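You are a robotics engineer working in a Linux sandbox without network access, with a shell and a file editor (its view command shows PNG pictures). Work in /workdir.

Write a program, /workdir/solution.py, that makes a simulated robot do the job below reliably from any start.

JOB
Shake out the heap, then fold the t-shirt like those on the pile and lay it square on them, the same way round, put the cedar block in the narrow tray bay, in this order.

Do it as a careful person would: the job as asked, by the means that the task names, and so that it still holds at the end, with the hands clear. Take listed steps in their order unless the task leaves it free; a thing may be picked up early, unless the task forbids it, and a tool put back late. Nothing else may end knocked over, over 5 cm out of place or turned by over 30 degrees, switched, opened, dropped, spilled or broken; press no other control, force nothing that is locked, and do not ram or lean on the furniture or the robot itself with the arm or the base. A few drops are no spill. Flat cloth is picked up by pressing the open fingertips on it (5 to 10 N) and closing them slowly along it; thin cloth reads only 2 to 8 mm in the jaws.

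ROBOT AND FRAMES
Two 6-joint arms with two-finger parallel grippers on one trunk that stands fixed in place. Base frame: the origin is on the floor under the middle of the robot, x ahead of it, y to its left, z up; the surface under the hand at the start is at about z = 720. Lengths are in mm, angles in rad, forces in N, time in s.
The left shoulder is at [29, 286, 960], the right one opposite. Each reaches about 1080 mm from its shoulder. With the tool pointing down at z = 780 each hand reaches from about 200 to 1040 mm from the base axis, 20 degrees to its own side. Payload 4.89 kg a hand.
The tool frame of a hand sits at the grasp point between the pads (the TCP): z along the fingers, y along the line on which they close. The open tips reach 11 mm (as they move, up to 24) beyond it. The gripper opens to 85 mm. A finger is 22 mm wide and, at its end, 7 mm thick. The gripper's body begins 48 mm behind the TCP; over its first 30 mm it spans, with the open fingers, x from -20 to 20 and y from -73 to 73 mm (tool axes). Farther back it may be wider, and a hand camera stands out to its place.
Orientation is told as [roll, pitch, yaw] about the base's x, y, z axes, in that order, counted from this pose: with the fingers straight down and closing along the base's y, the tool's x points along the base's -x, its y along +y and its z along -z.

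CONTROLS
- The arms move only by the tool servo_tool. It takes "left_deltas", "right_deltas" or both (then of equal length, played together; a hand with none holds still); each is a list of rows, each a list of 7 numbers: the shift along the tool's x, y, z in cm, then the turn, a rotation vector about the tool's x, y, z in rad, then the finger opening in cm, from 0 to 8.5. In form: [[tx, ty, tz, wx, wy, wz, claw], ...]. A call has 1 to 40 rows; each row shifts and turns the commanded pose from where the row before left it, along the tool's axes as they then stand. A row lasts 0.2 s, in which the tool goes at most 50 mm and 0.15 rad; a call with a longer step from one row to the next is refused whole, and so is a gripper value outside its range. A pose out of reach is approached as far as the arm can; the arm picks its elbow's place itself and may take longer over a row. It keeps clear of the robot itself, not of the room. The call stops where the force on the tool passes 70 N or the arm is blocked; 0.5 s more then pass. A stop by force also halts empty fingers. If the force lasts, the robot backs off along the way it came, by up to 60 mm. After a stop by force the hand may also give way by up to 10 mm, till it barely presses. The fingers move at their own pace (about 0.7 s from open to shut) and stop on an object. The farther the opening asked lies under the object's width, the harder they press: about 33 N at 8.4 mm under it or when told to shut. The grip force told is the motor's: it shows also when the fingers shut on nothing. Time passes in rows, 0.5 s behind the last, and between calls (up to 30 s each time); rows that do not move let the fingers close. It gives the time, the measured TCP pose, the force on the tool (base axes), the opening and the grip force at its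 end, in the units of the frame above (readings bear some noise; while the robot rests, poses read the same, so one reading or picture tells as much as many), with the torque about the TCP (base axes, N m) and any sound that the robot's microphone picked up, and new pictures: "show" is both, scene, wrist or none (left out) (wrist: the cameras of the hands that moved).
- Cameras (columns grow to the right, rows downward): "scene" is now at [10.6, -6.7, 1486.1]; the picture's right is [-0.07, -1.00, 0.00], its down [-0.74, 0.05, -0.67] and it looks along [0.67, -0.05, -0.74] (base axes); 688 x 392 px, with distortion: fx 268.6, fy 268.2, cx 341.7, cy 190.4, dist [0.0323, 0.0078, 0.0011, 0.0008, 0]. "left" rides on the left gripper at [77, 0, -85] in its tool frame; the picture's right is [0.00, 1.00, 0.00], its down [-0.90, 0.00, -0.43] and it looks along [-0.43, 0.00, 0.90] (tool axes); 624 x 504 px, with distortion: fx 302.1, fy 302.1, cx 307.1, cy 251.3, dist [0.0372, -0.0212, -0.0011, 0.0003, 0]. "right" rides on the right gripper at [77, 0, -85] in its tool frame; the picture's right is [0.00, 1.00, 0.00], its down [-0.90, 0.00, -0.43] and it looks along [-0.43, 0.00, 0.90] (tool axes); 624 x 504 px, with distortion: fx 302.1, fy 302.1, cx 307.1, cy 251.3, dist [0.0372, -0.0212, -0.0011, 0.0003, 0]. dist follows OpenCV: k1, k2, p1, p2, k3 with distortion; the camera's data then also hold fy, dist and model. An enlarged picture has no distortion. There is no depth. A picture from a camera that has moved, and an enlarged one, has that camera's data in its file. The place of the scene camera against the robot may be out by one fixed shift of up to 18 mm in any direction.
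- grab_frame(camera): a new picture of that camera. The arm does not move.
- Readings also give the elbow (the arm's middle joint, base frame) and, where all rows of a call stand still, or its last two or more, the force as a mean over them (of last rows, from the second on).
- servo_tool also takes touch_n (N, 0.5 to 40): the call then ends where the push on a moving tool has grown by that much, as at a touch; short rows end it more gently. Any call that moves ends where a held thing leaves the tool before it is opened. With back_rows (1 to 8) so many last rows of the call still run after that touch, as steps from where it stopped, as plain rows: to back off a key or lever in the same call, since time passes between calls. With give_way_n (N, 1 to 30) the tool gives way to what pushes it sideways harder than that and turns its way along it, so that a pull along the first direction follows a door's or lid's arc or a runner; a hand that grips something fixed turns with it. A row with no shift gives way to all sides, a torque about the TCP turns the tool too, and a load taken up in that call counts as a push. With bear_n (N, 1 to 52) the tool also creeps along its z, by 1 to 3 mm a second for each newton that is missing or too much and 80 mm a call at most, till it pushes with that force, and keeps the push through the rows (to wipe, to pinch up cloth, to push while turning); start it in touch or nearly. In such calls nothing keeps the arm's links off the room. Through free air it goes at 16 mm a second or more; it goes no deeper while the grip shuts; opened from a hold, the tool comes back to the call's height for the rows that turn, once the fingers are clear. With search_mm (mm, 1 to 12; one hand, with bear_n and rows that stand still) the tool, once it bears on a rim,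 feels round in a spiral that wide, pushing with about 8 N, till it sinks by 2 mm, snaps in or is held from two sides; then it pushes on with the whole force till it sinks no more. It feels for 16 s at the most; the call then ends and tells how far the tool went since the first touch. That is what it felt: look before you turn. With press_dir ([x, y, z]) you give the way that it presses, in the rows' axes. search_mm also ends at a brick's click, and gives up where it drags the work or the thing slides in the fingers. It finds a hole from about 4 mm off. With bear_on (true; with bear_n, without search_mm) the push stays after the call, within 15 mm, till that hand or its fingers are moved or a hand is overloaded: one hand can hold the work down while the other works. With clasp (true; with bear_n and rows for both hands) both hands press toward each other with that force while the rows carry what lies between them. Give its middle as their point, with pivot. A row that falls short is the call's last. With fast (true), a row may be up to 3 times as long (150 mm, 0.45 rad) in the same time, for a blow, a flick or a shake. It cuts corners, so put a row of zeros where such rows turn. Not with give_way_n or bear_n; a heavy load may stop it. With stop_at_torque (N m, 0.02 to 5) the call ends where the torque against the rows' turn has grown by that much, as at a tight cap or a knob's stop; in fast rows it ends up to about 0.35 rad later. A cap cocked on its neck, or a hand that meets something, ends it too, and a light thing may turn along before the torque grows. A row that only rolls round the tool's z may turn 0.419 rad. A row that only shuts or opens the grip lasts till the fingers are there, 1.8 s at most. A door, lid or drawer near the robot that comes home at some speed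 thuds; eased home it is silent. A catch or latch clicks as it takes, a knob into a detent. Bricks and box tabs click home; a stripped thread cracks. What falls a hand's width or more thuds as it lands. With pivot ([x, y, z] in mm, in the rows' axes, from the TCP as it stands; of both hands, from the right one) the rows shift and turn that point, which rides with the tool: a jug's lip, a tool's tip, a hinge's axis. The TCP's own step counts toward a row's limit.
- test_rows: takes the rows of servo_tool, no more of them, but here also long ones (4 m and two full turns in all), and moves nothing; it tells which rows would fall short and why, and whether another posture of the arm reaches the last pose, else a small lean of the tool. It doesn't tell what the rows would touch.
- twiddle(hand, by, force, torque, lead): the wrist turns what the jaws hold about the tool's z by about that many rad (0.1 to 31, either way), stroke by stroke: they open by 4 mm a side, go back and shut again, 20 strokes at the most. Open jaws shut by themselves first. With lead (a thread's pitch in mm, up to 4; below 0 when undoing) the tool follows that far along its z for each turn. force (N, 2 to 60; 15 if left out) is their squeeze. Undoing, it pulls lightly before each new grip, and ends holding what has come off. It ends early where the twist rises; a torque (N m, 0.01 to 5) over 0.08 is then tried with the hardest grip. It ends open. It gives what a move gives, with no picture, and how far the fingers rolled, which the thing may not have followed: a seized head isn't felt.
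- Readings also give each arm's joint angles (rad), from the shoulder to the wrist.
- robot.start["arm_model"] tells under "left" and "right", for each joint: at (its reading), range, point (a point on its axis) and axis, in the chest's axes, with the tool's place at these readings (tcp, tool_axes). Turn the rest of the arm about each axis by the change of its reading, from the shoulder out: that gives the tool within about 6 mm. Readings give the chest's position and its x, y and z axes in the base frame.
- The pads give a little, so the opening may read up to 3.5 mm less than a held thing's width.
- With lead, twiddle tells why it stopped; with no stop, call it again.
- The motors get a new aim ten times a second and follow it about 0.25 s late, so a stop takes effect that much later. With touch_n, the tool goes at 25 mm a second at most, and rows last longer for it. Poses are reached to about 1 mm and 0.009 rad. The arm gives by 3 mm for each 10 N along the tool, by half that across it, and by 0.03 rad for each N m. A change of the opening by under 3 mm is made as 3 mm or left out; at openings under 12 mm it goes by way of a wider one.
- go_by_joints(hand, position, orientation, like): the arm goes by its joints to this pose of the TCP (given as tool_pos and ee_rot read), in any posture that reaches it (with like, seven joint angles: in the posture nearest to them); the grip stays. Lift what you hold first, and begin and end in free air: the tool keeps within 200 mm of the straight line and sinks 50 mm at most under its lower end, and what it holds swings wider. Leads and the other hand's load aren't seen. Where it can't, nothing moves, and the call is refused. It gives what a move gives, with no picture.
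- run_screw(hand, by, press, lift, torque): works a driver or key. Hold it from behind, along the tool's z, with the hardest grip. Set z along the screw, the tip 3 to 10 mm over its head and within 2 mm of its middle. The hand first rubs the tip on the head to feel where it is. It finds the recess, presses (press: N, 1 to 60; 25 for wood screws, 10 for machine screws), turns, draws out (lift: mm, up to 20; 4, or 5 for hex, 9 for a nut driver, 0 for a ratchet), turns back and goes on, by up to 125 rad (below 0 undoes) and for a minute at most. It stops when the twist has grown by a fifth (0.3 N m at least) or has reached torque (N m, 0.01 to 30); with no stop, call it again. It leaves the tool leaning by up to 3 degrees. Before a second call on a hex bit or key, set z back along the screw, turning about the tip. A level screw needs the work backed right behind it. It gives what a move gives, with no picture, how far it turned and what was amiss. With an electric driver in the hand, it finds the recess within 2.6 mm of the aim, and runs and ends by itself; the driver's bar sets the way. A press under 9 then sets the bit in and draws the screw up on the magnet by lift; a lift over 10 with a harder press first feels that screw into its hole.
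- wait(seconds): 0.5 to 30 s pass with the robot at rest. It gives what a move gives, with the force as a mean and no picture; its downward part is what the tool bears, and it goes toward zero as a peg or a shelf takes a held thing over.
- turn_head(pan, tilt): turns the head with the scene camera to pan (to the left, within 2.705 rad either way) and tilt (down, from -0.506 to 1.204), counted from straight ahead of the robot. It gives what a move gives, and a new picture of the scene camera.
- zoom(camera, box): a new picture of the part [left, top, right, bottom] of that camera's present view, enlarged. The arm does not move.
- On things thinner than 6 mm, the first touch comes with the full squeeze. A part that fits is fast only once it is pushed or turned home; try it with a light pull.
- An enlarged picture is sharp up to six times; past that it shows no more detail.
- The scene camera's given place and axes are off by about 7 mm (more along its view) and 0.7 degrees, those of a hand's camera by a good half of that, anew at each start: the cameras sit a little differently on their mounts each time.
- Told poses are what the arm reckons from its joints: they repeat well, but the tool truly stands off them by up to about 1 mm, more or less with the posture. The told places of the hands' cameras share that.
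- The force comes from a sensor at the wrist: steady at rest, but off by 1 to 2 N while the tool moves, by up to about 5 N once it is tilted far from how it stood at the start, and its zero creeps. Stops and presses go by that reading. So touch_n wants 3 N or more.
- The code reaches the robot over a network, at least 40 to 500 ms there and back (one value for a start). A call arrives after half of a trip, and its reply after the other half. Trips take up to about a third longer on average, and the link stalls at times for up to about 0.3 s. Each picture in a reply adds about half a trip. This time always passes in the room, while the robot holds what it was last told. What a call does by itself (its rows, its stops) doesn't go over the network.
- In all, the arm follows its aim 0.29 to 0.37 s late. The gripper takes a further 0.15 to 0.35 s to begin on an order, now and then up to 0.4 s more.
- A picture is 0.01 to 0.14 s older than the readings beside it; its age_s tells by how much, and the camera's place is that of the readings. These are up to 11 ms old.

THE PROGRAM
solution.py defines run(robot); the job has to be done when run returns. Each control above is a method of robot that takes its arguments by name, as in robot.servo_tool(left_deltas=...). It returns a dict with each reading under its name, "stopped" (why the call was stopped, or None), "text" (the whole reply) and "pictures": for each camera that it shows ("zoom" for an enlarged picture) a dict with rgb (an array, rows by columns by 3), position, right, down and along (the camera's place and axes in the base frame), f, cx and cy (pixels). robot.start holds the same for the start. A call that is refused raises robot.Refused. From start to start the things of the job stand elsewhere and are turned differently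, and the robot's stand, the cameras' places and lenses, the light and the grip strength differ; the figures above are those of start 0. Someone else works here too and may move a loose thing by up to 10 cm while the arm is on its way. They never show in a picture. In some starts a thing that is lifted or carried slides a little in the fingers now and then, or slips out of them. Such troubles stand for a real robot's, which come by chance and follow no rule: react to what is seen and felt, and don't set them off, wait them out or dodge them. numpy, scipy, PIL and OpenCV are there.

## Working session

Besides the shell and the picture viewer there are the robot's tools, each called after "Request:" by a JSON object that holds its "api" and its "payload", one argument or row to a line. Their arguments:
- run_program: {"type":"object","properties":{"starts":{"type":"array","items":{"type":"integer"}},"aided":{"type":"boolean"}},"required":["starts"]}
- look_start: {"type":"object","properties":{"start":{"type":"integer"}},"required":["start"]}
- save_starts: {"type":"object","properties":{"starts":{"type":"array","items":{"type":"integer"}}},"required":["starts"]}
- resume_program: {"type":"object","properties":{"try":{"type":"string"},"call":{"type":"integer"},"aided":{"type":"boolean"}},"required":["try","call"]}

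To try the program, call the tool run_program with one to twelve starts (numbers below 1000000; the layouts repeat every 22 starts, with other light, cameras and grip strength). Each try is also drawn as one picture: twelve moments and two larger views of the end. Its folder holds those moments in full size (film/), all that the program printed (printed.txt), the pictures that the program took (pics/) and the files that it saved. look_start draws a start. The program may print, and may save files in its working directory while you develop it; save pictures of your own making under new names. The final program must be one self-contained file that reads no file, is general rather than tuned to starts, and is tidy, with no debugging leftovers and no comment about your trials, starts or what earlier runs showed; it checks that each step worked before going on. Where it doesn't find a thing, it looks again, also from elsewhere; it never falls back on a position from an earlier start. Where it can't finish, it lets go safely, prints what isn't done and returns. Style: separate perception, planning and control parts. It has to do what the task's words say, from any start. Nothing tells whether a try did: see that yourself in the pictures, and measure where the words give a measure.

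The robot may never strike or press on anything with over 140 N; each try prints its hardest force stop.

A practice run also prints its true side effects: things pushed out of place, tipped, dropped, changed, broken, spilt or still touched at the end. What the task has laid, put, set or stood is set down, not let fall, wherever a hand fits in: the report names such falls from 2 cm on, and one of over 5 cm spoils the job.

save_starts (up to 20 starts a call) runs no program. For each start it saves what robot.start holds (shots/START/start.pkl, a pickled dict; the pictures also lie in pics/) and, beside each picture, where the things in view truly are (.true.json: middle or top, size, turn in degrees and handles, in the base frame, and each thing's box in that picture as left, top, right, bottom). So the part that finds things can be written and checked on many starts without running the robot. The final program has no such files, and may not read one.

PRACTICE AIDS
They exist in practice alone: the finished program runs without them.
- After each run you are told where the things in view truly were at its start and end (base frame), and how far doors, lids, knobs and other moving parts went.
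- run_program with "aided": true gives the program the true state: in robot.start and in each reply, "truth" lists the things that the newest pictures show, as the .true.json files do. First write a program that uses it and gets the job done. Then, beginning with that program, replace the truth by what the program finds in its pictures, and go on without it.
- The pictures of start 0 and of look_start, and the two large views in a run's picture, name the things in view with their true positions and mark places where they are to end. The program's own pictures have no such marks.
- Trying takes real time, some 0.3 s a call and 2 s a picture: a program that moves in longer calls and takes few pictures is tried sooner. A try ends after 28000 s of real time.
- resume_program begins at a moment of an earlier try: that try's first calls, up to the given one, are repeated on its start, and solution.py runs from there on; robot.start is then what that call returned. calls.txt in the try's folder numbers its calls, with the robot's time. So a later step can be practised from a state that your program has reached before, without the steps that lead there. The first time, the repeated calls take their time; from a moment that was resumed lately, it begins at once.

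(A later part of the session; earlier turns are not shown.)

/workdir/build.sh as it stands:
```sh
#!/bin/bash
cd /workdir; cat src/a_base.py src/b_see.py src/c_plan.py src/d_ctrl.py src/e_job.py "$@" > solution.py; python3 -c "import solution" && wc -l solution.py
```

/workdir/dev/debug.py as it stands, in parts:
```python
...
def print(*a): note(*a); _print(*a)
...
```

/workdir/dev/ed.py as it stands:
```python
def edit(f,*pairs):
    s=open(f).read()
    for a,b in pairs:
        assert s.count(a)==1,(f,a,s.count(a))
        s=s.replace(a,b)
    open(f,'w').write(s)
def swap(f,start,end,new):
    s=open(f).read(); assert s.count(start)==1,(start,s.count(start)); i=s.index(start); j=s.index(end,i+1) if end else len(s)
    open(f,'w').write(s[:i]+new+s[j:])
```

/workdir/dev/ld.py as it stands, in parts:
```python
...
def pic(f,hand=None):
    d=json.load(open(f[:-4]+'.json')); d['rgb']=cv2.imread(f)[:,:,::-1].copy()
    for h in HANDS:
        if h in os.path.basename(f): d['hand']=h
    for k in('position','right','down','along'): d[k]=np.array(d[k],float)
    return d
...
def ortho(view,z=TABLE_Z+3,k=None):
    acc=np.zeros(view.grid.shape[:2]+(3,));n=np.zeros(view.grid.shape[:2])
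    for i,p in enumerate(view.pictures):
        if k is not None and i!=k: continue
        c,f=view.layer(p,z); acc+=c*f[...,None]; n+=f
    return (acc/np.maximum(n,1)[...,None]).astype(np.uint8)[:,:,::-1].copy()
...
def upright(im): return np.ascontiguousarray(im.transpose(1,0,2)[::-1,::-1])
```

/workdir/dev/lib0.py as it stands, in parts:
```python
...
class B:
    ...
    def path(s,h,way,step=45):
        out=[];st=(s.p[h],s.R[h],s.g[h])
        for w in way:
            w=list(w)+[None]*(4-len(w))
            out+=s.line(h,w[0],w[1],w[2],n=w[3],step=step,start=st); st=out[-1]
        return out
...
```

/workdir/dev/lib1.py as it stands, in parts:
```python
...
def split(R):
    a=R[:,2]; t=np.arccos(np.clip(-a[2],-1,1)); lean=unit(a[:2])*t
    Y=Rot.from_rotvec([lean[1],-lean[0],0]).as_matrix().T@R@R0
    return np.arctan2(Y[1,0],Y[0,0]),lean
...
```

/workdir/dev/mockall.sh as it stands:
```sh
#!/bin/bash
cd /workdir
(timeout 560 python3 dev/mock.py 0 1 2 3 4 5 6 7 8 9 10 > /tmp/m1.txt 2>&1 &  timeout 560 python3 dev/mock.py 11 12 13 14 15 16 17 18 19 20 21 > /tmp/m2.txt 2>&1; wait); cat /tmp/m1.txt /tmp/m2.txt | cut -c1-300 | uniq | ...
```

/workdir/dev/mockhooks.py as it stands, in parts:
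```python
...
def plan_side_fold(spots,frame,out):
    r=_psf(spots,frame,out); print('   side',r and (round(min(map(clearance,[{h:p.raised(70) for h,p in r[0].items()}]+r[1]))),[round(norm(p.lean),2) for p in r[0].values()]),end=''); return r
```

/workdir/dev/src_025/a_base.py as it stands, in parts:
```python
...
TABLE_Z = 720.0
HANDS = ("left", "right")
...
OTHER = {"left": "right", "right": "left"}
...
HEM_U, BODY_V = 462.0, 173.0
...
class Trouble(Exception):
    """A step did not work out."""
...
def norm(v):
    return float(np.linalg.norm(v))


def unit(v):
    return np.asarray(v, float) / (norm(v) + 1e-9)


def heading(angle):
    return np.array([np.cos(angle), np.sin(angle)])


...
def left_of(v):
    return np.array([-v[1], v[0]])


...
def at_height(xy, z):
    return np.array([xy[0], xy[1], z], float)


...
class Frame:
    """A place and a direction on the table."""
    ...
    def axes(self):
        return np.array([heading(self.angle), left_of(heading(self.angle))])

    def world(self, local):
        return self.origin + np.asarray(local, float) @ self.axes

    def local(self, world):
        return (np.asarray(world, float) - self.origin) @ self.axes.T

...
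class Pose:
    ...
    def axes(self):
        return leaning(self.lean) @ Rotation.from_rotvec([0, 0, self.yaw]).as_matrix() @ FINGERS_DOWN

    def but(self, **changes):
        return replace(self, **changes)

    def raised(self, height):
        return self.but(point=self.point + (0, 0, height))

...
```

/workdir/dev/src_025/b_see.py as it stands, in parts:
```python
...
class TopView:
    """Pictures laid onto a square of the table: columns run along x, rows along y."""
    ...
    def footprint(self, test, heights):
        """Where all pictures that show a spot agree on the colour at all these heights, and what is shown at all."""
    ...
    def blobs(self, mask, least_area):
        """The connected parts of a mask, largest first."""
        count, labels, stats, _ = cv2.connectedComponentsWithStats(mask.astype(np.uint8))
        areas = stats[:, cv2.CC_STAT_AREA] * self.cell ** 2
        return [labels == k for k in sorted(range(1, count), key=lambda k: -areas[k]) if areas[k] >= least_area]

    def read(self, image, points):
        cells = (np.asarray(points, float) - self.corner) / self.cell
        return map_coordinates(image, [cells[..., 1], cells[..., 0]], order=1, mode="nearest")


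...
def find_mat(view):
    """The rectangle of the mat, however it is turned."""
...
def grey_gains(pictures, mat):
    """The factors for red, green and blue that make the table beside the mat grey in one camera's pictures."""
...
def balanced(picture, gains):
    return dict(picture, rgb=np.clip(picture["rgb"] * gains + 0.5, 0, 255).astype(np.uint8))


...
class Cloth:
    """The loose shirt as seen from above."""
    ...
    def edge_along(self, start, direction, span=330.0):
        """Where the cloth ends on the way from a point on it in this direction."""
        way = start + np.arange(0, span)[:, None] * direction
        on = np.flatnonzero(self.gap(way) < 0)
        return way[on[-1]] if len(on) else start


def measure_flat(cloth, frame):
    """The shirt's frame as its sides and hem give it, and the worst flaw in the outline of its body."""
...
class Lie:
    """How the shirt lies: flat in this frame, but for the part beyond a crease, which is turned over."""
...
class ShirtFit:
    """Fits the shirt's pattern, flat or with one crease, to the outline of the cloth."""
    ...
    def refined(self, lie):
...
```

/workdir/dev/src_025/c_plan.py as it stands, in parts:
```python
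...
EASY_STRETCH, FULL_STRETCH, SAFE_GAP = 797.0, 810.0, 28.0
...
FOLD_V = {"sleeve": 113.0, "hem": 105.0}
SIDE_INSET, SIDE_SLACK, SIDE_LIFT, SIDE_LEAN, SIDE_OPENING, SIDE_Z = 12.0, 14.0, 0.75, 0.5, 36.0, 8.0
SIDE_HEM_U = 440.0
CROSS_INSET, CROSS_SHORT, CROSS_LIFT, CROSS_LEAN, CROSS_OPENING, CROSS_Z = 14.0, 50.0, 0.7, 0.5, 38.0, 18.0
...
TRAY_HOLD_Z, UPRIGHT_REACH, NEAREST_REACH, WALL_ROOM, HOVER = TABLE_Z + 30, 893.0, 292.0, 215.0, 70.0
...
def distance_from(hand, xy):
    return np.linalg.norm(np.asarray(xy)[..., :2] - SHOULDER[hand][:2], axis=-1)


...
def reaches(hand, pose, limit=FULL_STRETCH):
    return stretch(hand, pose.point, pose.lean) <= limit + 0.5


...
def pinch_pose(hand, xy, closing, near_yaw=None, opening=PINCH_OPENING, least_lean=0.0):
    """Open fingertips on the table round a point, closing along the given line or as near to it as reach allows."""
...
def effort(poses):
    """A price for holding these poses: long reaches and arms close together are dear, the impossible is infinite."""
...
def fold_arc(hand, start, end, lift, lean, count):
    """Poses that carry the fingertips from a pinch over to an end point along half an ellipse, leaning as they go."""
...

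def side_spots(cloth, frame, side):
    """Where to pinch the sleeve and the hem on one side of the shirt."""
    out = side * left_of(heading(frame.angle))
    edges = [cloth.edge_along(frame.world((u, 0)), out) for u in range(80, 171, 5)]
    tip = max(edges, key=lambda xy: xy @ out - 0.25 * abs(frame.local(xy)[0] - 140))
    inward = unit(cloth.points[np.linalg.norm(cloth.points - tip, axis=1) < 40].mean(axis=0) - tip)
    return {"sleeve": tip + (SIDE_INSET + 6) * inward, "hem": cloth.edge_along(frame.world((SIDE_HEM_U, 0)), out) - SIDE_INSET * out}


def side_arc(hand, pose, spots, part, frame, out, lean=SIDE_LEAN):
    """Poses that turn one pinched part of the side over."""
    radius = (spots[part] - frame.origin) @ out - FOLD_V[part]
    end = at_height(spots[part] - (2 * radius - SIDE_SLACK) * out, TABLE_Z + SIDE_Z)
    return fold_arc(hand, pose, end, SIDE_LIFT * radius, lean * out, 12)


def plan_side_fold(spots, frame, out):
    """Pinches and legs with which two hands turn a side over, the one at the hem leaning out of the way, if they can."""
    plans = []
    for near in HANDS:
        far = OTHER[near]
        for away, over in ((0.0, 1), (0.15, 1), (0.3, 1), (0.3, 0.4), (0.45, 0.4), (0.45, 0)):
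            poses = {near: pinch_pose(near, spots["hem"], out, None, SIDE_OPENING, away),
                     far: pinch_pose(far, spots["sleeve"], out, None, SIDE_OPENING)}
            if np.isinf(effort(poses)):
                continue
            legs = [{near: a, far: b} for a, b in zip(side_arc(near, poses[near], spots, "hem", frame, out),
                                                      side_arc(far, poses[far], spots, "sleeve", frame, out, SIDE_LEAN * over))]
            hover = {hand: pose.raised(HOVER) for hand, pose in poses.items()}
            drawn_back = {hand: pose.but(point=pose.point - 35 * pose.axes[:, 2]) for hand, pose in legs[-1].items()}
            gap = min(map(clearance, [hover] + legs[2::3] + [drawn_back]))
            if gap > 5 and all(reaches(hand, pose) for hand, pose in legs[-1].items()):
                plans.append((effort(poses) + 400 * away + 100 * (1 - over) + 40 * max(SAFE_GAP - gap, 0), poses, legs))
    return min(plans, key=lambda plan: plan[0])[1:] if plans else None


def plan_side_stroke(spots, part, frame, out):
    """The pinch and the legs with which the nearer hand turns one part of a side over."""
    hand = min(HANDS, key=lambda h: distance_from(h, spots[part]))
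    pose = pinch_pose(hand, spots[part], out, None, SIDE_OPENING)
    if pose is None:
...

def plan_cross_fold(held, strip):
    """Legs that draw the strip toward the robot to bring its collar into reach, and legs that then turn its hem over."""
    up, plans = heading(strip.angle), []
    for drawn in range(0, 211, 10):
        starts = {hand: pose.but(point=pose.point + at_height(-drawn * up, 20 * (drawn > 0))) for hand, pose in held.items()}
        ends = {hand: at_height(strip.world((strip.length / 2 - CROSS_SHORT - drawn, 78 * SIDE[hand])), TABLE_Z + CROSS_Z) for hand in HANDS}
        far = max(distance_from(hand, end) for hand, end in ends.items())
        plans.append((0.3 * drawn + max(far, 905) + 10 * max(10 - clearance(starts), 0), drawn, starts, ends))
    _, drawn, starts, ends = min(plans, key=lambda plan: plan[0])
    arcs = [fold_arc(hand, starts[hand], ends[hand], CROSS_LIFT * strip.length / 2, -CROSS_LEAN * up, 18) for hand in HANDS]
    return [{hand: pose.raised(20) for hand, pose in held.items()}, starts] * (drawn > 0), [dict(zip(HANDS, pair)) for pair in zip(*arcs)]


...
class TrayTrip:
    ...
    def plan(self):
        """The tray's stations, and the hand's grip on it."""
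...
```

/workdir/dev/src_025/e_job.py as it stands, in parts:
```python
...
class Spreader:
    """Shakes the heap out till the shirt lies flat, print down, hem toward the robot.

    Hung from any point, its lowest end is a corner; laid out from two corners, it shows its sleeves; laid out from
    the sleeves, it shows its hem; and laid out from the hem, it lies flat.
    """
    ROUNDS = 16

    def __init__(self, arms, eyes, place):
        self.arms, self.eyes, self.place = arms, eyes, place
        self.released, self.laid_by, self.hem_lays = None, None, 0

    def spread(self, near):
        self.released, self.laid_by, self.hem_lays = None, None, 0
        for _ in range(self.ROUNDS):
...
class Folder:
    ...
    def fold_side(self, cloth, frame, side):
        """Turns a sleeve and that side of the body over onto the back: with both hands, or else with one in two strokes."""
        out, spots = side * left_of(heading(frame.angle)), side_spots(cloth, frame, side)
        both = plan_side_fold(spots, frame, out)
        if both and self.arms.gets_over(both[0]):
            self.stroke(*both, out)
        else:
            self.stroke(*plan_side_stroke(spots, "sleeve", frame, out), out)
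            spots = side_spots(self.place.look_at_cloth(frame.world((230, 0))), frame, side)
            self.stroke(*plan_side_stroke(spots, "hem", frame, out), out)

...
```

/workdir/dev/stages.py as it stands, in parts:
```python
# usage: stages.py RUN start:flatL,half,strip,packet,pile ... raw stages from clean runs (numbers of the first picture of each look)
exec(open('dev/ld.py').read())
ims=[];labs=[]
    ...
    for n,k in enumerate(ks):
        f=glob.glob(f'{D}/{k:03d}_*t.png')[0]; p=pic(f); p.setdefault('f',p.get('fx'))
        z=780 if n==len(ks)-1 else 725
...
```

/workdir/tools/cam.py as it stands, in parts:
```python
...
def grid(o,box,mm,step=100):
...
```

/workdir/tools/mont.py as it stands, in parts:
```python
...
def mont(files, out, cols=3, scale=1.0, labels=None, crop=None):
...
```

View /workdir/v/l.png

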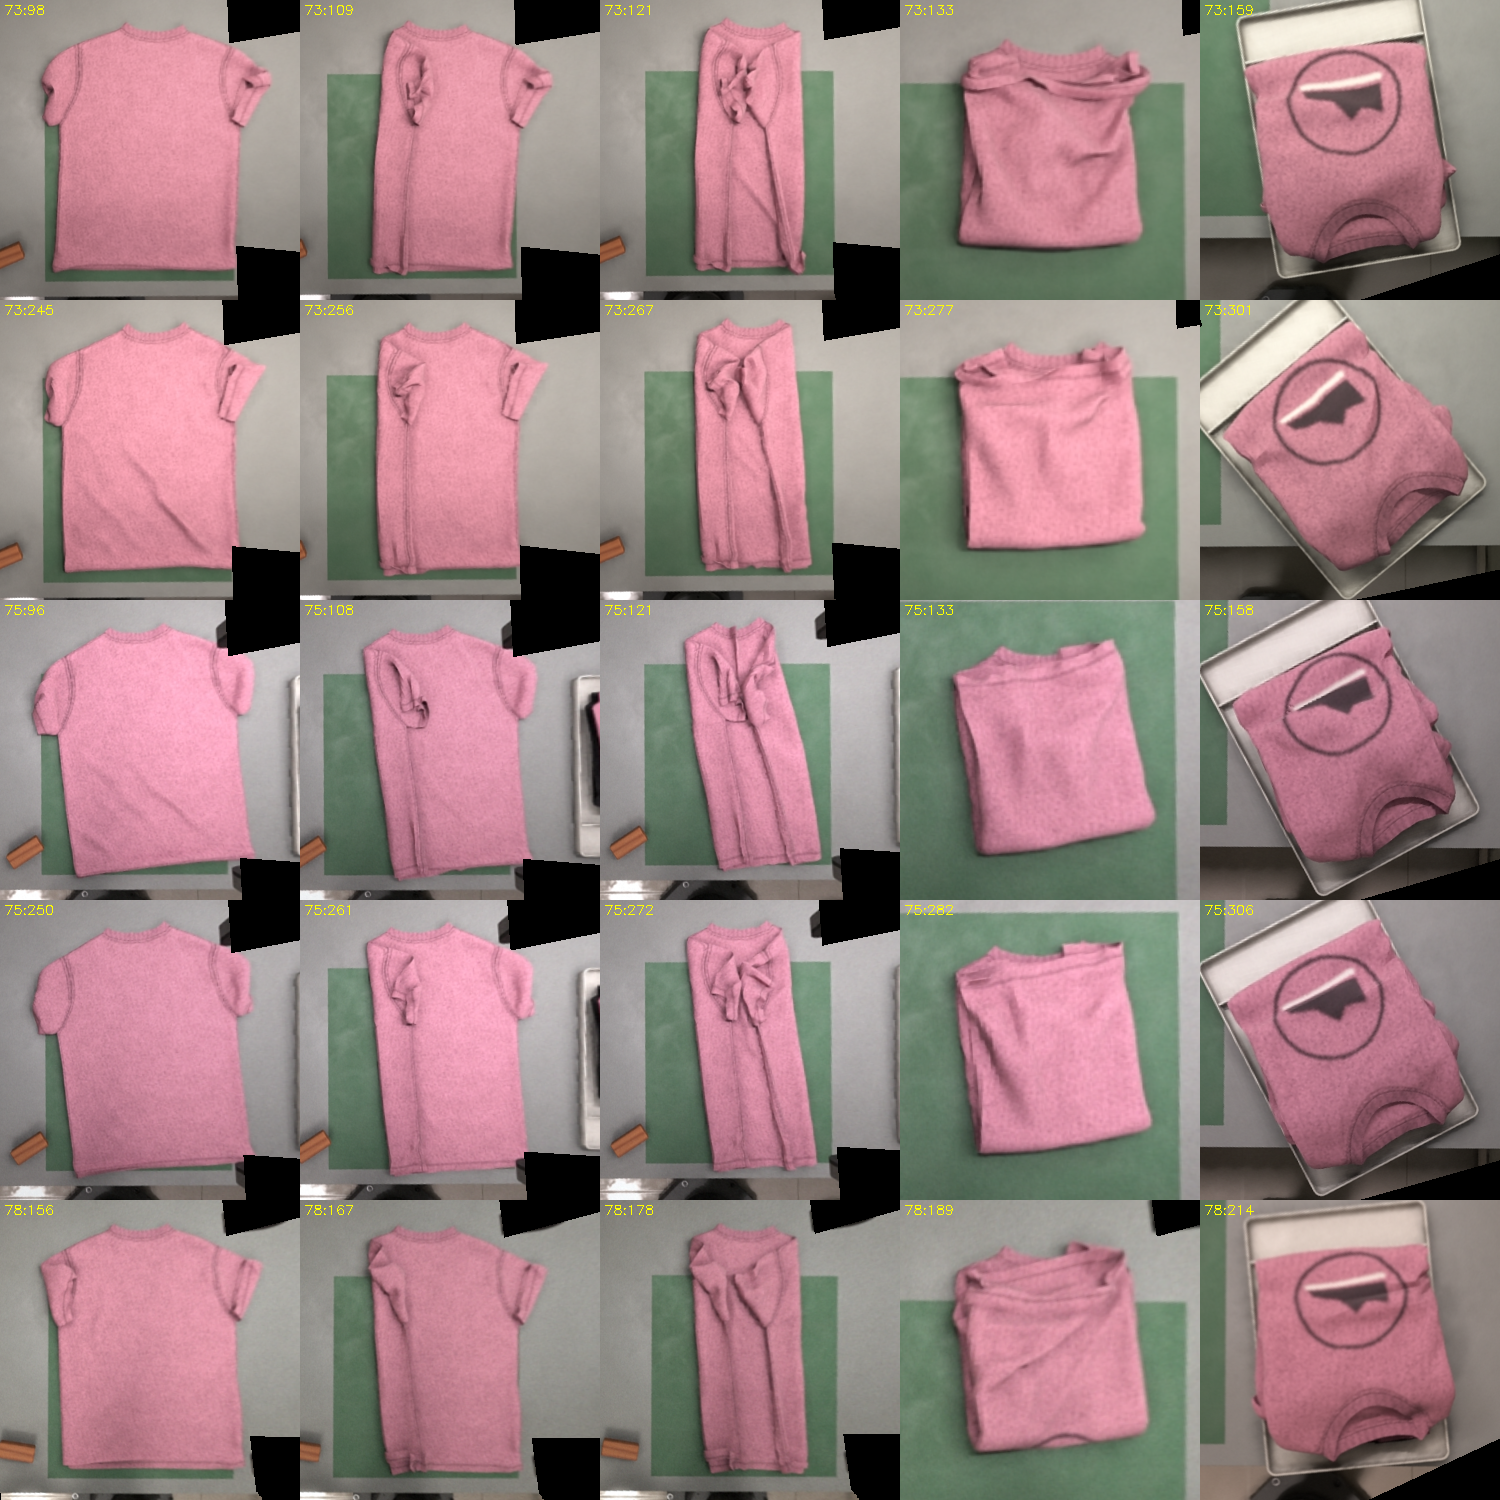

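```bash
cd /workdir; cat > dev/strips.py <<'E'
# usage: strips.py RUN...  strip edges against the flat shirt's centre line, for clean runs
exec(open('dev/ld.py').read())
def P_(f):
    p=pic(f); p.setdefault('f',p.get('fx')); return p
def cloth_of(D,k,gains):
    ps=[P_(f'{D}/{k:03d}_left.png'),P_(f'{D}/{k+1:03d}_right.png')]
    ps=[balanced(p,gains[p['hand']]) for p in ps]
    c=(ps[0]['position'][:2]+ps[1]['position'][:2])/2
    v=TopView(ps,c,400)
    m=v.footprint(is_cloth,[TABLE_Z+3])[0]
    m=cv2.morphologyEx(m.astype(np.uint8),cv2.MORPH_CLOSE,np.ones((4,4)),borderValue=0)
    parts=v.blobs(binary_fill_holes(np.roll(m,(-1,-1),(0,1))),20000)
    if not parts: return None
    part=min(parts,key=lambda x:norm(v.grid[x].mean(0)-c))
    return Cloth(v,part,False)
for D in sorted(d for r in sys.argv[1:] for d in glob.glob(f'runs/{r}*/pics')):
    fs=sorted(os.path.basename(f)[:-4] for f in glob.glob(D+'/*.png'))
    pairs=[int(f[:3]) for f in fs if f.endswith('left') and f'{int(f[:3])+1:03d}_right' in fs and int(f[:3])>12]
    cal=[P_(f'{D}/{f}.png') for f in fs if 0<int(f[:3])<12 and 'scene' not in f]
    mat=find_mat(TopView(cal[:2],cal[0]['position'][:2],600,3.0))
    gains={h:grey_gains([p for p in cal if p['hand']==h],mat) if mat else np.ones(3) for h in HANDS}
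    cl={k:cloth_of(D,k,gains) for k in pairs}
    for i in range(3,len(pairs)):
        a=[cl[k].area/1000 if cl[k] else 0 for k in pairs[i-3:i+1]]
        if a[0]>145 and 110<a[1]<150 and 75<a[2]<112 and 35<a[3]<65:
            flat,half,strip,packet=(cl[k] for k in pairs[i-3:i+1])
            fr=measure_flat(flat,ShirtFit(flat).flat().frame)[0]
            fr2=ShirtFit(half).refined(Lie(fr,Frame(np.array([230.0,-113]),-np.pi/2))).frame
            def e(c,u,s): return s*fr.local(c.edge_along(fr.world((u,0)),s*left_of(heading(fr.angle))))[1]
            US=(70,140,230,320,410,440)
            nxt=[int(f[:3]) for f in fs if int(f[:3])>pairs[i]+1 and 'right' in f][:3]
            print(D.split('/')[1],pairs[i-3],'1st half',*['%3.0f'%e(half,u,-1) for u in US],'| 1st',*['%3.0f'%e(strip,u,-1) for u in US],'| 2nd',*['%3.0f'%e(strip,u,1) for u in US],
              '| refit %3.0f %3.0f'%tuple(fr.local(fr2.world([(140,0),(440,0)]))[:,1]),'edge %3.0f %3.0f'%(e(flat,440,1),e(half,440,1)),nxt[-1:] )
E
python3 dev/strips.py 025_start1 025_start5 025_start6 025_start70 025_start71 > /tmp/s1.txt 2>&1 & python3 dev/strips.py 025_start72 025_start73 025_start74 025_start75 025_start76 025_start78 > /tmp/s2.txt 2>&1; wait; cat /tmp/s1.txt /tmp/s2.txt
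```

```text
025_start113 367 1st half 113 110 110 109 104 105 | 1st 110 109 107 103  95  94 | 2nd  89  88  90  90  90  89 | refit -11  -9 edge 176 164 [422]
025_start58 147 1st half 109 106 113 114 108 103 | 1st 101  98 105 106 101  98 | 2nd 102  99  97  98  95  95 | refit  -6  -7 edge 173 161 [205]
025_start68 96 1st half 103 100 102 103 103 100 | 1st  98  99 101  96  92  88 | 2nd  91  88  90  91  99 100 | refit -17 -13 edge 174 159 [157]
025_start70 95 1st half 110 109 115 116 116 113 | 1st 107 108 111 111 110 106 | 2nd  96  94  92  90  85  82 | refit  -8 -14 edge 175 160 [156]
025_start71 114 1st half  97 105 108 108 101  99 | 1st  97 104 106 103  95  91 | 2nd  86  85  85  92  92  90 | refit -25 -10 edge 174 162 [171]
025_start71 282 1st half 111 112 114 113 109 103 | 1st 110 111 108 108 101  97 | 2nd  89  88  89  89  88  86 | refit -15 -14 edge 172 158 [337]
025_start72 164 1st half 110 105 102 100 101  99 | 1st 108 105  99  92  94  92 | 2nd  77  76  81  83  88  86 | refit -29 -16 edge 168 155 [222]
025_start73 98 1st half 101 104 108 109 109 107 | 1st 104 105 107 103  99  98 | 2nd  87  94 100 106 105 107 | refit -23  -5 edge 174 160 [159]
025_start73 245 1st half 100 104 107 112 111 107 | 1st 101 106 106 105 102  99 | 2nd  90  94  99 102 105 106 | refit -24  -7 edge 175 164 [301]
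025_start73 430 1st half 105 105 112 114 107 103 | 1st 101 102 107 107 102  98 | 2nd 102  98  94  97  94  94 | refit  -9 -10 edge 173 161 [483]
025_start74 181 1st half 108 105 105 105 103 100 | 1st 104 101  99  99  97  92 | 2nd  95  92  92  94  94  93 | refit -12 -11 edge 171 159 [239]
025_start75 96 1st half 108 105 108 103 104 102 | 1st 110 110 111 102  99  97 | 2nd  65  76  89  98 101 101 | refit -18  -8 edge 173 163 [158]
025_start75 250 1st half 102 102 105 108 108 108 | 1st  98  98  99 100  99  97 | 2nd  96  92  93  99 100 100 | refit -14 -15 edge 172 161 [306]
025_start75 434 1st half 110 110 116 113 109 106 | 1st 105 107 113 107 100  97 | 2nd 112 107 107 108 105 105 | refit -14  -7 edge 171 159 [489]
025_start76 97 1st half 107 105 108 108 105 103 | 1st 103 103 106 104 101  99 | 2nd  96  92  93  95  92  94 | refit -13 -18 edge 175 158 [160]
025_start78 156 1st half 118 110 111 110 105 103 | 1st 113 104 105 105 102 101 | 2nd  97  97  92  95  94  94 | refit -23 -14 edge 170 155 [214]
025_start78 364 1st half 108 108 110 110 107 106 | 1st 108 107 109 105 101  98 | 2nd  93  94  90  90  90  83 | refit -25 -16 edge 168 155 [421]
```

```bash
cd /workdir; cat > dev/pairs.py <<'E'
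# usage: pairs.py RUN_start cols k k k ...  overhead looks of a clean run, base-aligned
exec(open('dev/ld.py').read())
ims=[];labs=[]; D=f'runs/{sys.argv[1].replace("_","_start")}/pics'
def P_(f):
    p=pic(f); p.setdefault('f',p.get('fx')); return p
for k in map(int,sys.argv[3:]):
    ps=[P_(f) for f in glob.glob(f'{D}/{k:03d}_*t.png')+glob.glob(f'{D}/{k+1:03d}_*t.png')]
    c=np.mean([p['position'][:2] for p in ps],axis=0)
    v=TopView(ps,c,400,800/260)
    ims.append(upright(ortho(v))[:260,:260]); labs.append(f'{k} {c.round()}')
mont(ims,'v/l.png',int(sys.argv[2]),1.0,labs)
E
python3 dev/pairs.py 025_131 6 81 98 125 150 170 205 230 255 269 369 392 415 438 457 491 514 533 566 590 613 637 659 673 695 718 733 757 772 787; python3 - <<'E'
exec(open('/workdir/dev/ld.py').read())
import subprocess
print(open('/workdir/dev/mock.py').read()[:3000])
E
```

```text
import sys,pickle,json,time,traceback
exec(''.join(open(f'src/{n}.py').read() for n in('a_base','b_see','c_plan','d_ctrl','e_job')))
class Mock:
    class Refused(Exception): pass
    def __init__(s,n):
        st=pickle.load(open(f'shots/{n}/start.pkl','rb')); T={t['name']:t for c in('scene','left','right') for t in json.load(open(f'shots/{n}/pics/000_{c}.true.json'))['things']}
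        s.start=st; v=TopView([st['pictures']['scene']],(600,0),1000,4.0)
        mat=find_mat(v); hp=find_heap_and_pile(v,mat); m=mat.facing(angle_of(hp[1]-mat.origin)+np.pi/2); s.mat=Box(m.origin,m.angle,390,360)
        bay=T['narrow tray bay']; a=np.radians(bay['yaw']+90); s.tray=Box(np.array(bay['top'][:2])+143*heading(a),a,*TRAY_SIZE)
        b=T['cedar block']; s.blk=Box(np.array(b['centre'][:2]),np.radians(b['yaw']),70,30); s.blkz=720
        s.pile=Box(s.tray.world((25,0)),a,244,215); s.cloth=[Box(np.array(T['pink t-shirt']['centre'][:2]),0.3,190,180).corners()]
        s.p={h:np.array(st[h+'_tool_pos'],float) for h in HANDS}; s.R={h:Rotation.from_euler('xyz',st[h+'_ee_rot']).as_matrix()@FINGERS_DOWN for h in HANDS}
        s.g={h:85. for h in HANDS}; s.t=0; s.taut=490; s.scene=dict(st['pictures']['scene']); s.warn={}; s.tag=''; s.carry=None; s.drag=None; s.tray0=s.tray
        rng=np.random.default_rng(n); s.err={h:rng.normal(0,1,6)*[3,3,3,.006,.006,.006] for h in HANDS}
    def reading(s,stopped=None,pics=None):
        r=dict(time=s.t,stopped=stopped,text='',pictures=pics or {})
        for h in HANDS:
            low=s.p[h][2]+22.5*s.R[h][2,2]-11*abs(s.R[h][2,0])
            r.update({h+'_tool_pos':s.p[h].tolist(),h+'_ee_rot':Rotation.from_matrix(s.R[h]@FINGERS_DOWN).as_euler('xyz').tolist(),h+'_opening':max(s.g[h],4.) if not(s.carry and s.carry[0]==h) else 68.,h+'_finger_force':20,h+'_ft_force':[0,0,max(0,(721.5-low)*3.3)]})
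        return r
    def flag(s,k,v): k=s.tag+':'+k; s.warn[k]=max(s.warn.get(k,-1e9),round(float(v),2))
    def servo_tool(s,left_deltas=None,right_deltas=None,fast=False,touch_n=None,**kw):
        D={h:d for h,d in(('left',left_deltas),('right',right_deltas)) if d}; n=len(next(iter(D.values()))); assert 1<=n<=40 and all(len(d)==n for d in D.values())
        for k in range(n):
            for h,d in D.items():
                r=np.array(d[k]); assert norm(r[:3])<=(15 if fast else 5) and norm(r[3:6])<=(.45 if fast else .15) and 0<=r[6]<=8.5,(s.tag,r)
                s.p[h]=s.p[h]+s.R[h]@r[:3]*10; s.R[h]=s.R[h]@Rotation.from_rotvec(r[3:6]).as_matrix(); s.g[h]=r[6]*10
                if h in GRAB and s.g[h]<66 and norm(s.p[h][:2]-s.blk.origin)<25 and s.p[h][2]<750 and not s.carry: s.carry=(h,s.R[h].T@(at_height(s.blk.origin,s.blkz)-s.p[h]),s.R[h].T@at_height(heading(s.blk.angle),0))
                if h=='right':
                    me=Frame(s.p[h][:2].copy(),angle_of(s.R[h][:2,1]))
                    if s.g[h]<3 and s.p[h][2]<755 and norm(me.origin-s.tray.world((-173,np.clip(s.tray.local(me.origin)[1],-100,100))))<12 and not s.drag: s
```

View /workdir/v/l.png

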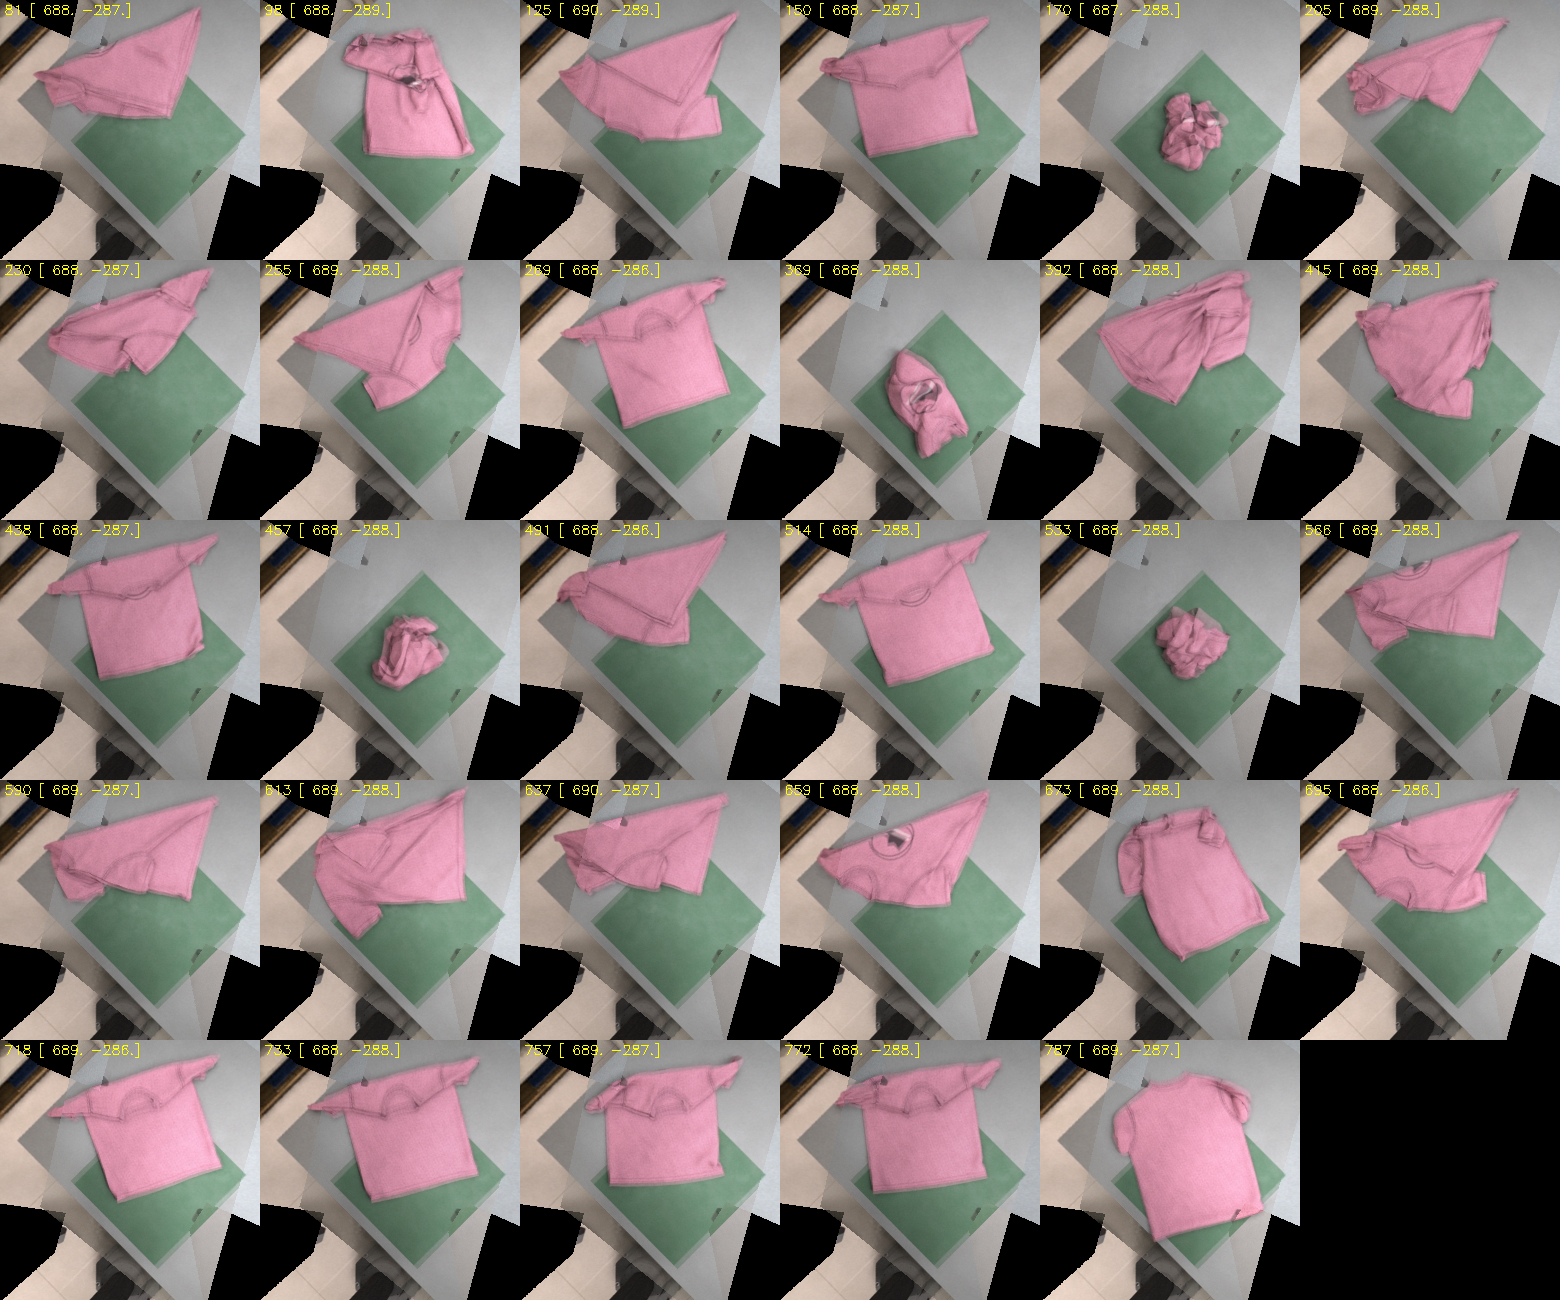

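```bash
cd /workdir; grep -n "side_spots\|side_arc\|plan_side\|spots\[" dev/*.py | grep -v solution_ | head; python3 - <<'E'
exec(open('dev/ed.py').read())
swap('src/c_plan.py','def side_spots(','def plan_cross_fold(','''def side_spots(cloth, frame, side):
    """Where to pinch the sleeve and the hem on one side of the shirt, each with its distance from the crease to be made.

    Once the other side is folded, the hem is made narrower than the shoulders, so that it ends hidden under them.
    """
    out = side * left_of(heading(frame.angle))
    edges = [cloth.edge_along(frame.world((u, 0)), out) for u in range(80, 171, 5)]
    tip = max(edges, key=lambda xy: xy @ out - 0.25 * abs(frame.local(xy)[0] - 140))
    inward = unit(cloth.points[np.linalg.norm(cloth.points - tip, axis=1) < 40].mean(axis=0) - tip)
    hem, opposite = (cloth.edge_along(frame.world((SIDE_HEM_U, 0)), way) for way in (out, -out))
    other_half, creases = (frame.origin - opposite) @ out, dict(FOLD_V)
    if other_half < BODY_V - 40:
        creases["hem"] = np.clip(FOLDED_HEM - other_half, FOLD_V["hem"] - 15, FOLD_V["hem"])
    spots = {"sleeve": tip + (SIDE_INSET + 6) * inward, "hem": hem - SIDE_INSET * out}
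    return {part: (xy, (xy - frame.origin) @ out - creases[part]) for part, xy in spots.items()}


def side_arc(hand, pose, spot, out, lean=SIDE_LEAN):
    """Poses that turn one pinched part of the side over."""
    xy, radius = spot
    end = at_height(xy - (2 * radius - SIDE_SLACK) * out, TABLE_Z + SIDE_Z)
    return fold_arc(hand, pose, end, SIDE_LIFT * radius, lean * out, 12)


def plan_side_fold(spots, out):
    """Pinches and legs with which two hands turn a side over, the one at the hem leaning out of the way, if they can."""
    plans = []
    for near in HANDS:
        far = OTHER[near]
        for away, over in ((0.0, 1), (0.15, 1), (0.3, 1), (0.3, 0.4), (0.45, 0.4), (0.45, 0)):
            poses = {near: pinch_pose(near, spots["hem"][0], out, None, SIDE_OPENING, away),
                     far: pinch_pose(far, spots["sleeve"][0], out, None, SIDE_OPENING)}
            if np.isinf(effort(poses)):
                continue
            legs = [{near: a, far: b} for a, b in zip(side_arc(near, poses[near], spots["hem"], out),
                                                      side_arc(far, poses[far], spots["sleeve"], out, SIDE_LEAN * over))]
            hover = {hand: pose.raised(HOVER) for hand, pose in poses.items()}
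            drawn_back = {hand: pose.but(point=pose.point - 35 * pose.axes[:, 2]) for hand, pose in legs[-1].items()}
            gap = min(map(clearance, [hover] + legs[2::3] + [drawn_back]))
            if gap > 5 and all(reaches(hand, pose) for hand, pose in legs[-1].items()):
                plans.append((effort(poses) + 400 * away + 100 * (1 - over) + 40 * max(SAFE_GAP - gap, 0), poses, legs))
    return min(plans, key=lambda plan: plan[0])[1:] if plans else None


def plan_side_stroke(spot, out):
    """The pinch and the legs with which the nearer hand turns one part of a side over."""
    hand = min(HANDS, key=lambda h: distance_from(h, spot[0]))
    pose = pinch_pose(hand, spot[0], out, None, SIDE_OPENING)
    if pose is None:
        raise Trouble("a side of the shirt is out of reach")
    return {hand: pose}, [{hand: at} for at in side_arc(hand, pose, spot, out)]


''')
edit('src/c_plan.py',('SIDE_HEM_U = 440.0','SIDE_HEM_U, FOLDED_HEM = 440.0, 191.0'))
edit('src/e_job.py',('plan_side_fold(spots, frame, out)','plan_side_fold(spots, out)'),
 ('plan_side_stroke(spots, "sleeve", frame, out)','plan_side_stroke(spots["sleeve"], out)'),
 ('plan_side_stroke(spots, "hem", frame, out)','plan_side_stroke(spots["hem"], out)'),
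 ('ROUNDS = 16','ROUNDS = 20'))
E
sed -n '/def fold/,$p' dev/mock.py | head -60; grep -n "side" dev/mock.py dev/debug.py | cut -c1-260
```

```text
dev/mockhooks.py:32:_psf=plan_side_fold
dev/mockhooks.py:33:def plan_side_fold(spots,frame,out):
dev/debug.py:50:for _n in('slide','fold_side','fold_across','tuck_in'): _wrap(Folder,_n)
```

```bash
cd /workdir; sed -n 28,42p dev/mockhooks.py | cut -c1-260; sed -i 's/def plan_side_fold(spots,frame,out)/def plan_side_fold(spots,out)/; s/_psf(spots,frame,out)/_psf(spots,out)/' dev/mockhooks.py; ./build.sh; dev/mockall.sh | cut -c1-150
cat > /tmp/chk.py <<'E'
src=open('dev/strips.py').read()
src=src[:src.index("            def e(c,u,s)")]+"""            a=side_spots(flat,fr,-1); b=side_spots(half,fr2,1)
            print(D.split('/')[1],[round(float(abs(f.local(x[p][0])[1])-x[p][1])) for f,x in((fr,a),(fr2,b)) for p in x],[round(float(x[p][1])) for x in(a,b) for p in x])
"""
exec(src)
E
python3 /tmp/chk.py 025_start73 025_start75 025_start72
```

```text
hook(Stacker,'lay',before_lay,lambda s,*a:setc())
hook(TrayTrip,'plan')
for n in('find','carry_to_bay','pass_on'): hook(BlockMover,n)
hook(BlockMover,'take',lambda s,h,b:GRAB.add(h))
_psf=plan_side_fold
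def plan_side_fold(spots,frame,out):
    r=_psf(spots,frame,out); print('   side',r and (round(min(map(clearance,[{h:p.raised(70) for h,p in r[0].items()}]+r[1]))),[round(norm(p.lean),2) for p in r[0].values()]),end=''); return r
2065 solution.py
   side (63, [0.15, 0.0])   side (52, [0.15, 0.0])   packet [798.  18.] 0 pile [ 571. -304.] 22 price 0 [(839, 0.4), (633, 0.4)]
0 t=306 cpu=17 last ['find'] 36 {'slide_tray:overhang': 60.47} blk [-143.   -0.] tray [-0. -0.]
   side (58, [0.0, 0.0])   side (39, [0.0, 0.0])   packet [761. 117.] -6 pile [ 691. -148.] -4 price 0 [(882, 0.0), (743, 0.0)]
1 t=306 cpu=14 last ['find'] 36 {'lay_away:r tray': 6.6, 'slide_tray:overhang': 107.62} blk [-144.   -0.] tray [ 0. -1.]
   side (35, [0.3, 0.0])   side (46, [0.3, 0.0])   packet [793.  23.] 0 pile [ 649. -295.] 19 price 0 [(893, 0.0), (708, 0.0)]
2 t=329 cpu=16 last ['find'] 39 {'slide_tray:overhang': 93.42} blk [-143.   -0.] tray [-0. -0.]
   side (44, [0.1, 0.0])   side (35, [0.3, 0.08])   packet [735. 149.] 0 pile [ 671. -196.] 28 price 0 [(826, 0.4), (758, 0.4)]
3 t=339 cpu=20 last ['find'] 41 {'fold_side:r table': 6.06, 'slide_tray:overhang': 72.53} blk [-142.    0.] tray [0. 0.]
   side (86, [0.0, 0.0])   side (32, [0.0, 0.0])   packet [764.  86.] 0 pile [ 646. -173.] -2 price 0 [(855, 0.2), (697, 0.2)]
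4 t=307 cpu=17 last ['find'] 36 {'slide_tray:overhang': 99.61} blk [-143.   -1.] tray [-1. -1.]
   side (92, [0.0, 0.0])   side (71, [0.0, 0.0])   packet [782.  57.] 0 pile [ 523. -195.] -3 price 0 [(779, 0.4), (572, 0.4)]
5 t=309 cpu=16 last ['find'] 36 {} blk [-143.   -0.] tray [-1.  0.]
   side (37, [0.0, 0.0])   side (64, [0.0, 0.0])   packet [784.  97.] -11 pile [ 719. -166.] -10 price 0 [(927, -0.09), (756, 0.0)]
6 t=310 cpu=13 last ['find'] 36 {'slide_tray:overhang': 99.93} blk [-143.   -1.] tray [ 1. -1.]
   side (61, [0.0, 0.0])   side (41, [0.0, 0.0])   packet [790.  40.] 0 pile [ 565. -227.] 1 price 0 [(822, 0.4), (612, 0.4)]
7 t=313 cpu=17 last ['find'] 36 {'slide_tray:overhang': 46.32} blk [-144.    0.] tray [-1. -1.]
   side (42, [0.0, 0.0])   side (44, [0.3, 0.0])   packet [772.  74.] 0 pile [ 616. -269.] 28 price 0 [(833, 0.4), (688, 0.4)]
8 t=321 cpu=17 last ['find'] 39 {'slide_tray:overhang': 74.77} blk [-142.   -0.] tray [-0.  0.]
   side (49, [0.0, 0.0])   side (32, [0.3, 0.0])   packet [759.  74.] 6 pile [ 609. -250.] 21 price 0 [(829, 0.4), (678, 0.4)]
9 t=324 cpu=17 last ['find'] 39 {'slide_tray:overhang': 56.14} blk [-143.    0.] tray [-0. -0.]
   side (35, [0.0, 0.0])   side (48, [0.3, 0.0])   packet [782.  60.] 0 pile [ 619. -269.] 23 price 0 [(846, 0.4), (686, 0.4)]
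10 t=320 cpu=18 last ['find'] 39 {'slide_tray:overhang': 69.6} blk [-142.    0.] tray [-1. -0.]
   side (85, [0.0, 0.0])   side (40, [0.0, 0.0])   packet [767.  88.] 0 pile [ 647. -193.] 6 price 0 [(852, 0.2), (707, 0.2)]
11 t=307 cpu=17 last ['find'] 36 {'slide_tray:overhang': 115.5} blk [-144.   -2.] tray [ 1. -1.]
   side (83, [0.0, 0.0])   side (73, [0.0, 0.0])   packet [751. 125.] 0 pile [ 547. -166.] 6 price 0 [(759, 0.4), (616, 0.4)]
12 t=323 cpu=18 last ['find'] 39 {} blk [-143.    0.] tray [-1. -1.]
   side (53, [0.0, 0.0])   side (37, [0.15, 0.0])   packet [776.  67.] 0 pile [ 653. -200.] 2 price 0 [(868, 0.1), (705, 0.1)]
13 t=318 cpu=18 last ['find'] 36 {'slide_tray:overhang': 125.31} blk [-144.   -0.] tray [ 0. -2.]
   side (57, [0.15, 0.0])   side (33, [0.15, 0.0])   packet [793.  34.] 0 pile [ 610. -288.] 21 price 0 [(856, 0.3), (672, 0.3)]
14 t=323 cpu=16 last ['find'] 39 {'slide_tray:overhang': 80.27} blk [-143.   -0.] tray [-0. -0.]
   side (71, [0.15, 0.0])   side (47, [0.15, 0.0])   packet [789.  39.] 0 pile [ 685. -235.] 4 price 0 [(911, -0.03), (733, 0.0)]
15 t=309 cpu=17 last ['find'] 36 {'slide_tray:overhang': 112.39} blk [-142.   40.] tray [-0.  0.]
   side (59, [0.0, 0.0])   side (32, [0.15, 0.0])   packet [766.  81.] 0 pile [ 601. -203.] 7 price 0 [(820, 0.4), (662, 0.4)]
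16 t=322 cpu=18 last ['find'] 39 {'slide_tray:overhang': 49.13} blk [-143.    0.] tray [-0. -0.]
   side (88, [0.0, 0.0])   side (53, [0.0, 0.0])   packet [780.  54.] 0 pile [ 541. -238.] 10 price 0 [(794, 0.4), (601, 0.4)]
17 t=319 cpu=17 last ['find'] 36 {'slide_tray:overhang': 45.84} blk [-143.   -0.] tray [-0. -0.]
   side (35, [0.15, 0.0])   side (32, [0.3, 0.09])   packet [742. 127.] 0 pile [ 682. -233.] 34 price 0 [(846, 0.4), (763, 0.4)]
18 t=340 cpu=18 last ['find'] 41 {'slide_tray:overhang': 73.93} blk [-142.    0.] tray [ 0. -0.]
   side (51, [0.15, 0.0])   side (68, [0.3, 0.0])   packet [779.  67.] 0 pile [ 644. -217.] 8 price 0 [(862, 0.2), (701, 0.2)]
19 t=323 cpu=14 last ['find'] 39 {'slide_tray:overhang': 66.1} blk [-143.    0.] tray [-0. -0.]
   side (49, [0.0, 0.0])   side (48, [0.0, 0.0])   packet [799.  18.] 0 pile [ 556. -249.] 3 price 0 [(829, 0.4), (601, 0.4)]
20 t=313 cpu=17 last ['find'] 36 {'slide_tray:overhang': 48.58} blk [-144.   -0.] tray [-0. -0.]
spreading goes on after: the shirt hangs the wrong way round
   side (35, [0.45, 0.0])   side None   packet [ 787. -308.] 17 pile [ 446. -406.] 17 price 178 [(853, 0.4), (499, 0.4)]
21 t=463 cpu=22 last ['find'] 55 {'slide_tray:overhang': 82.76} blk [-143.  -55.] tray [ 0. -0.]
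025_start72 [113, 105, 113, 105] [117, 52, 133, 53]
025_start73 [113, 105, 113, 90] [81, 59, 116, 63]
025_start73 [113, 105, 113, 90] [68, 52, 121, 69]
025_start73 [113, 105, 113, 98] [65, 54, 95, 61]
025_start75 [113, 105, 113, 98] [83, 56, 97, 61]
025_start75 [113, 105, 113, 97] [83, 56, 85, 66]
025_start75 [113, 105, 113, 91] [52, 52, 127, 64]
```

```bash
cd /workdir; grep -n "table" dev/mock.py | cut -c1-420; grep -n "half\|fold_side" dev/mockhooks.py | cut -c1-400
```

```text
35:                        if (v:=table_of(s.mat).distance(s.tray.corners()).max())>40: s.flag('overhang',v)
50:                if (v:=(720-c[:,2]+rad)[table_of(s.mat).distance(c[:,:2])<20].max(initial=-99))>0: s.flag(h[0]+' table',v)
22:hook(Folder,'slide',after=after_slide); hook(Folder,'fold_side',after=after_side); hook(Folder,'fold_across',after=after_across)
```

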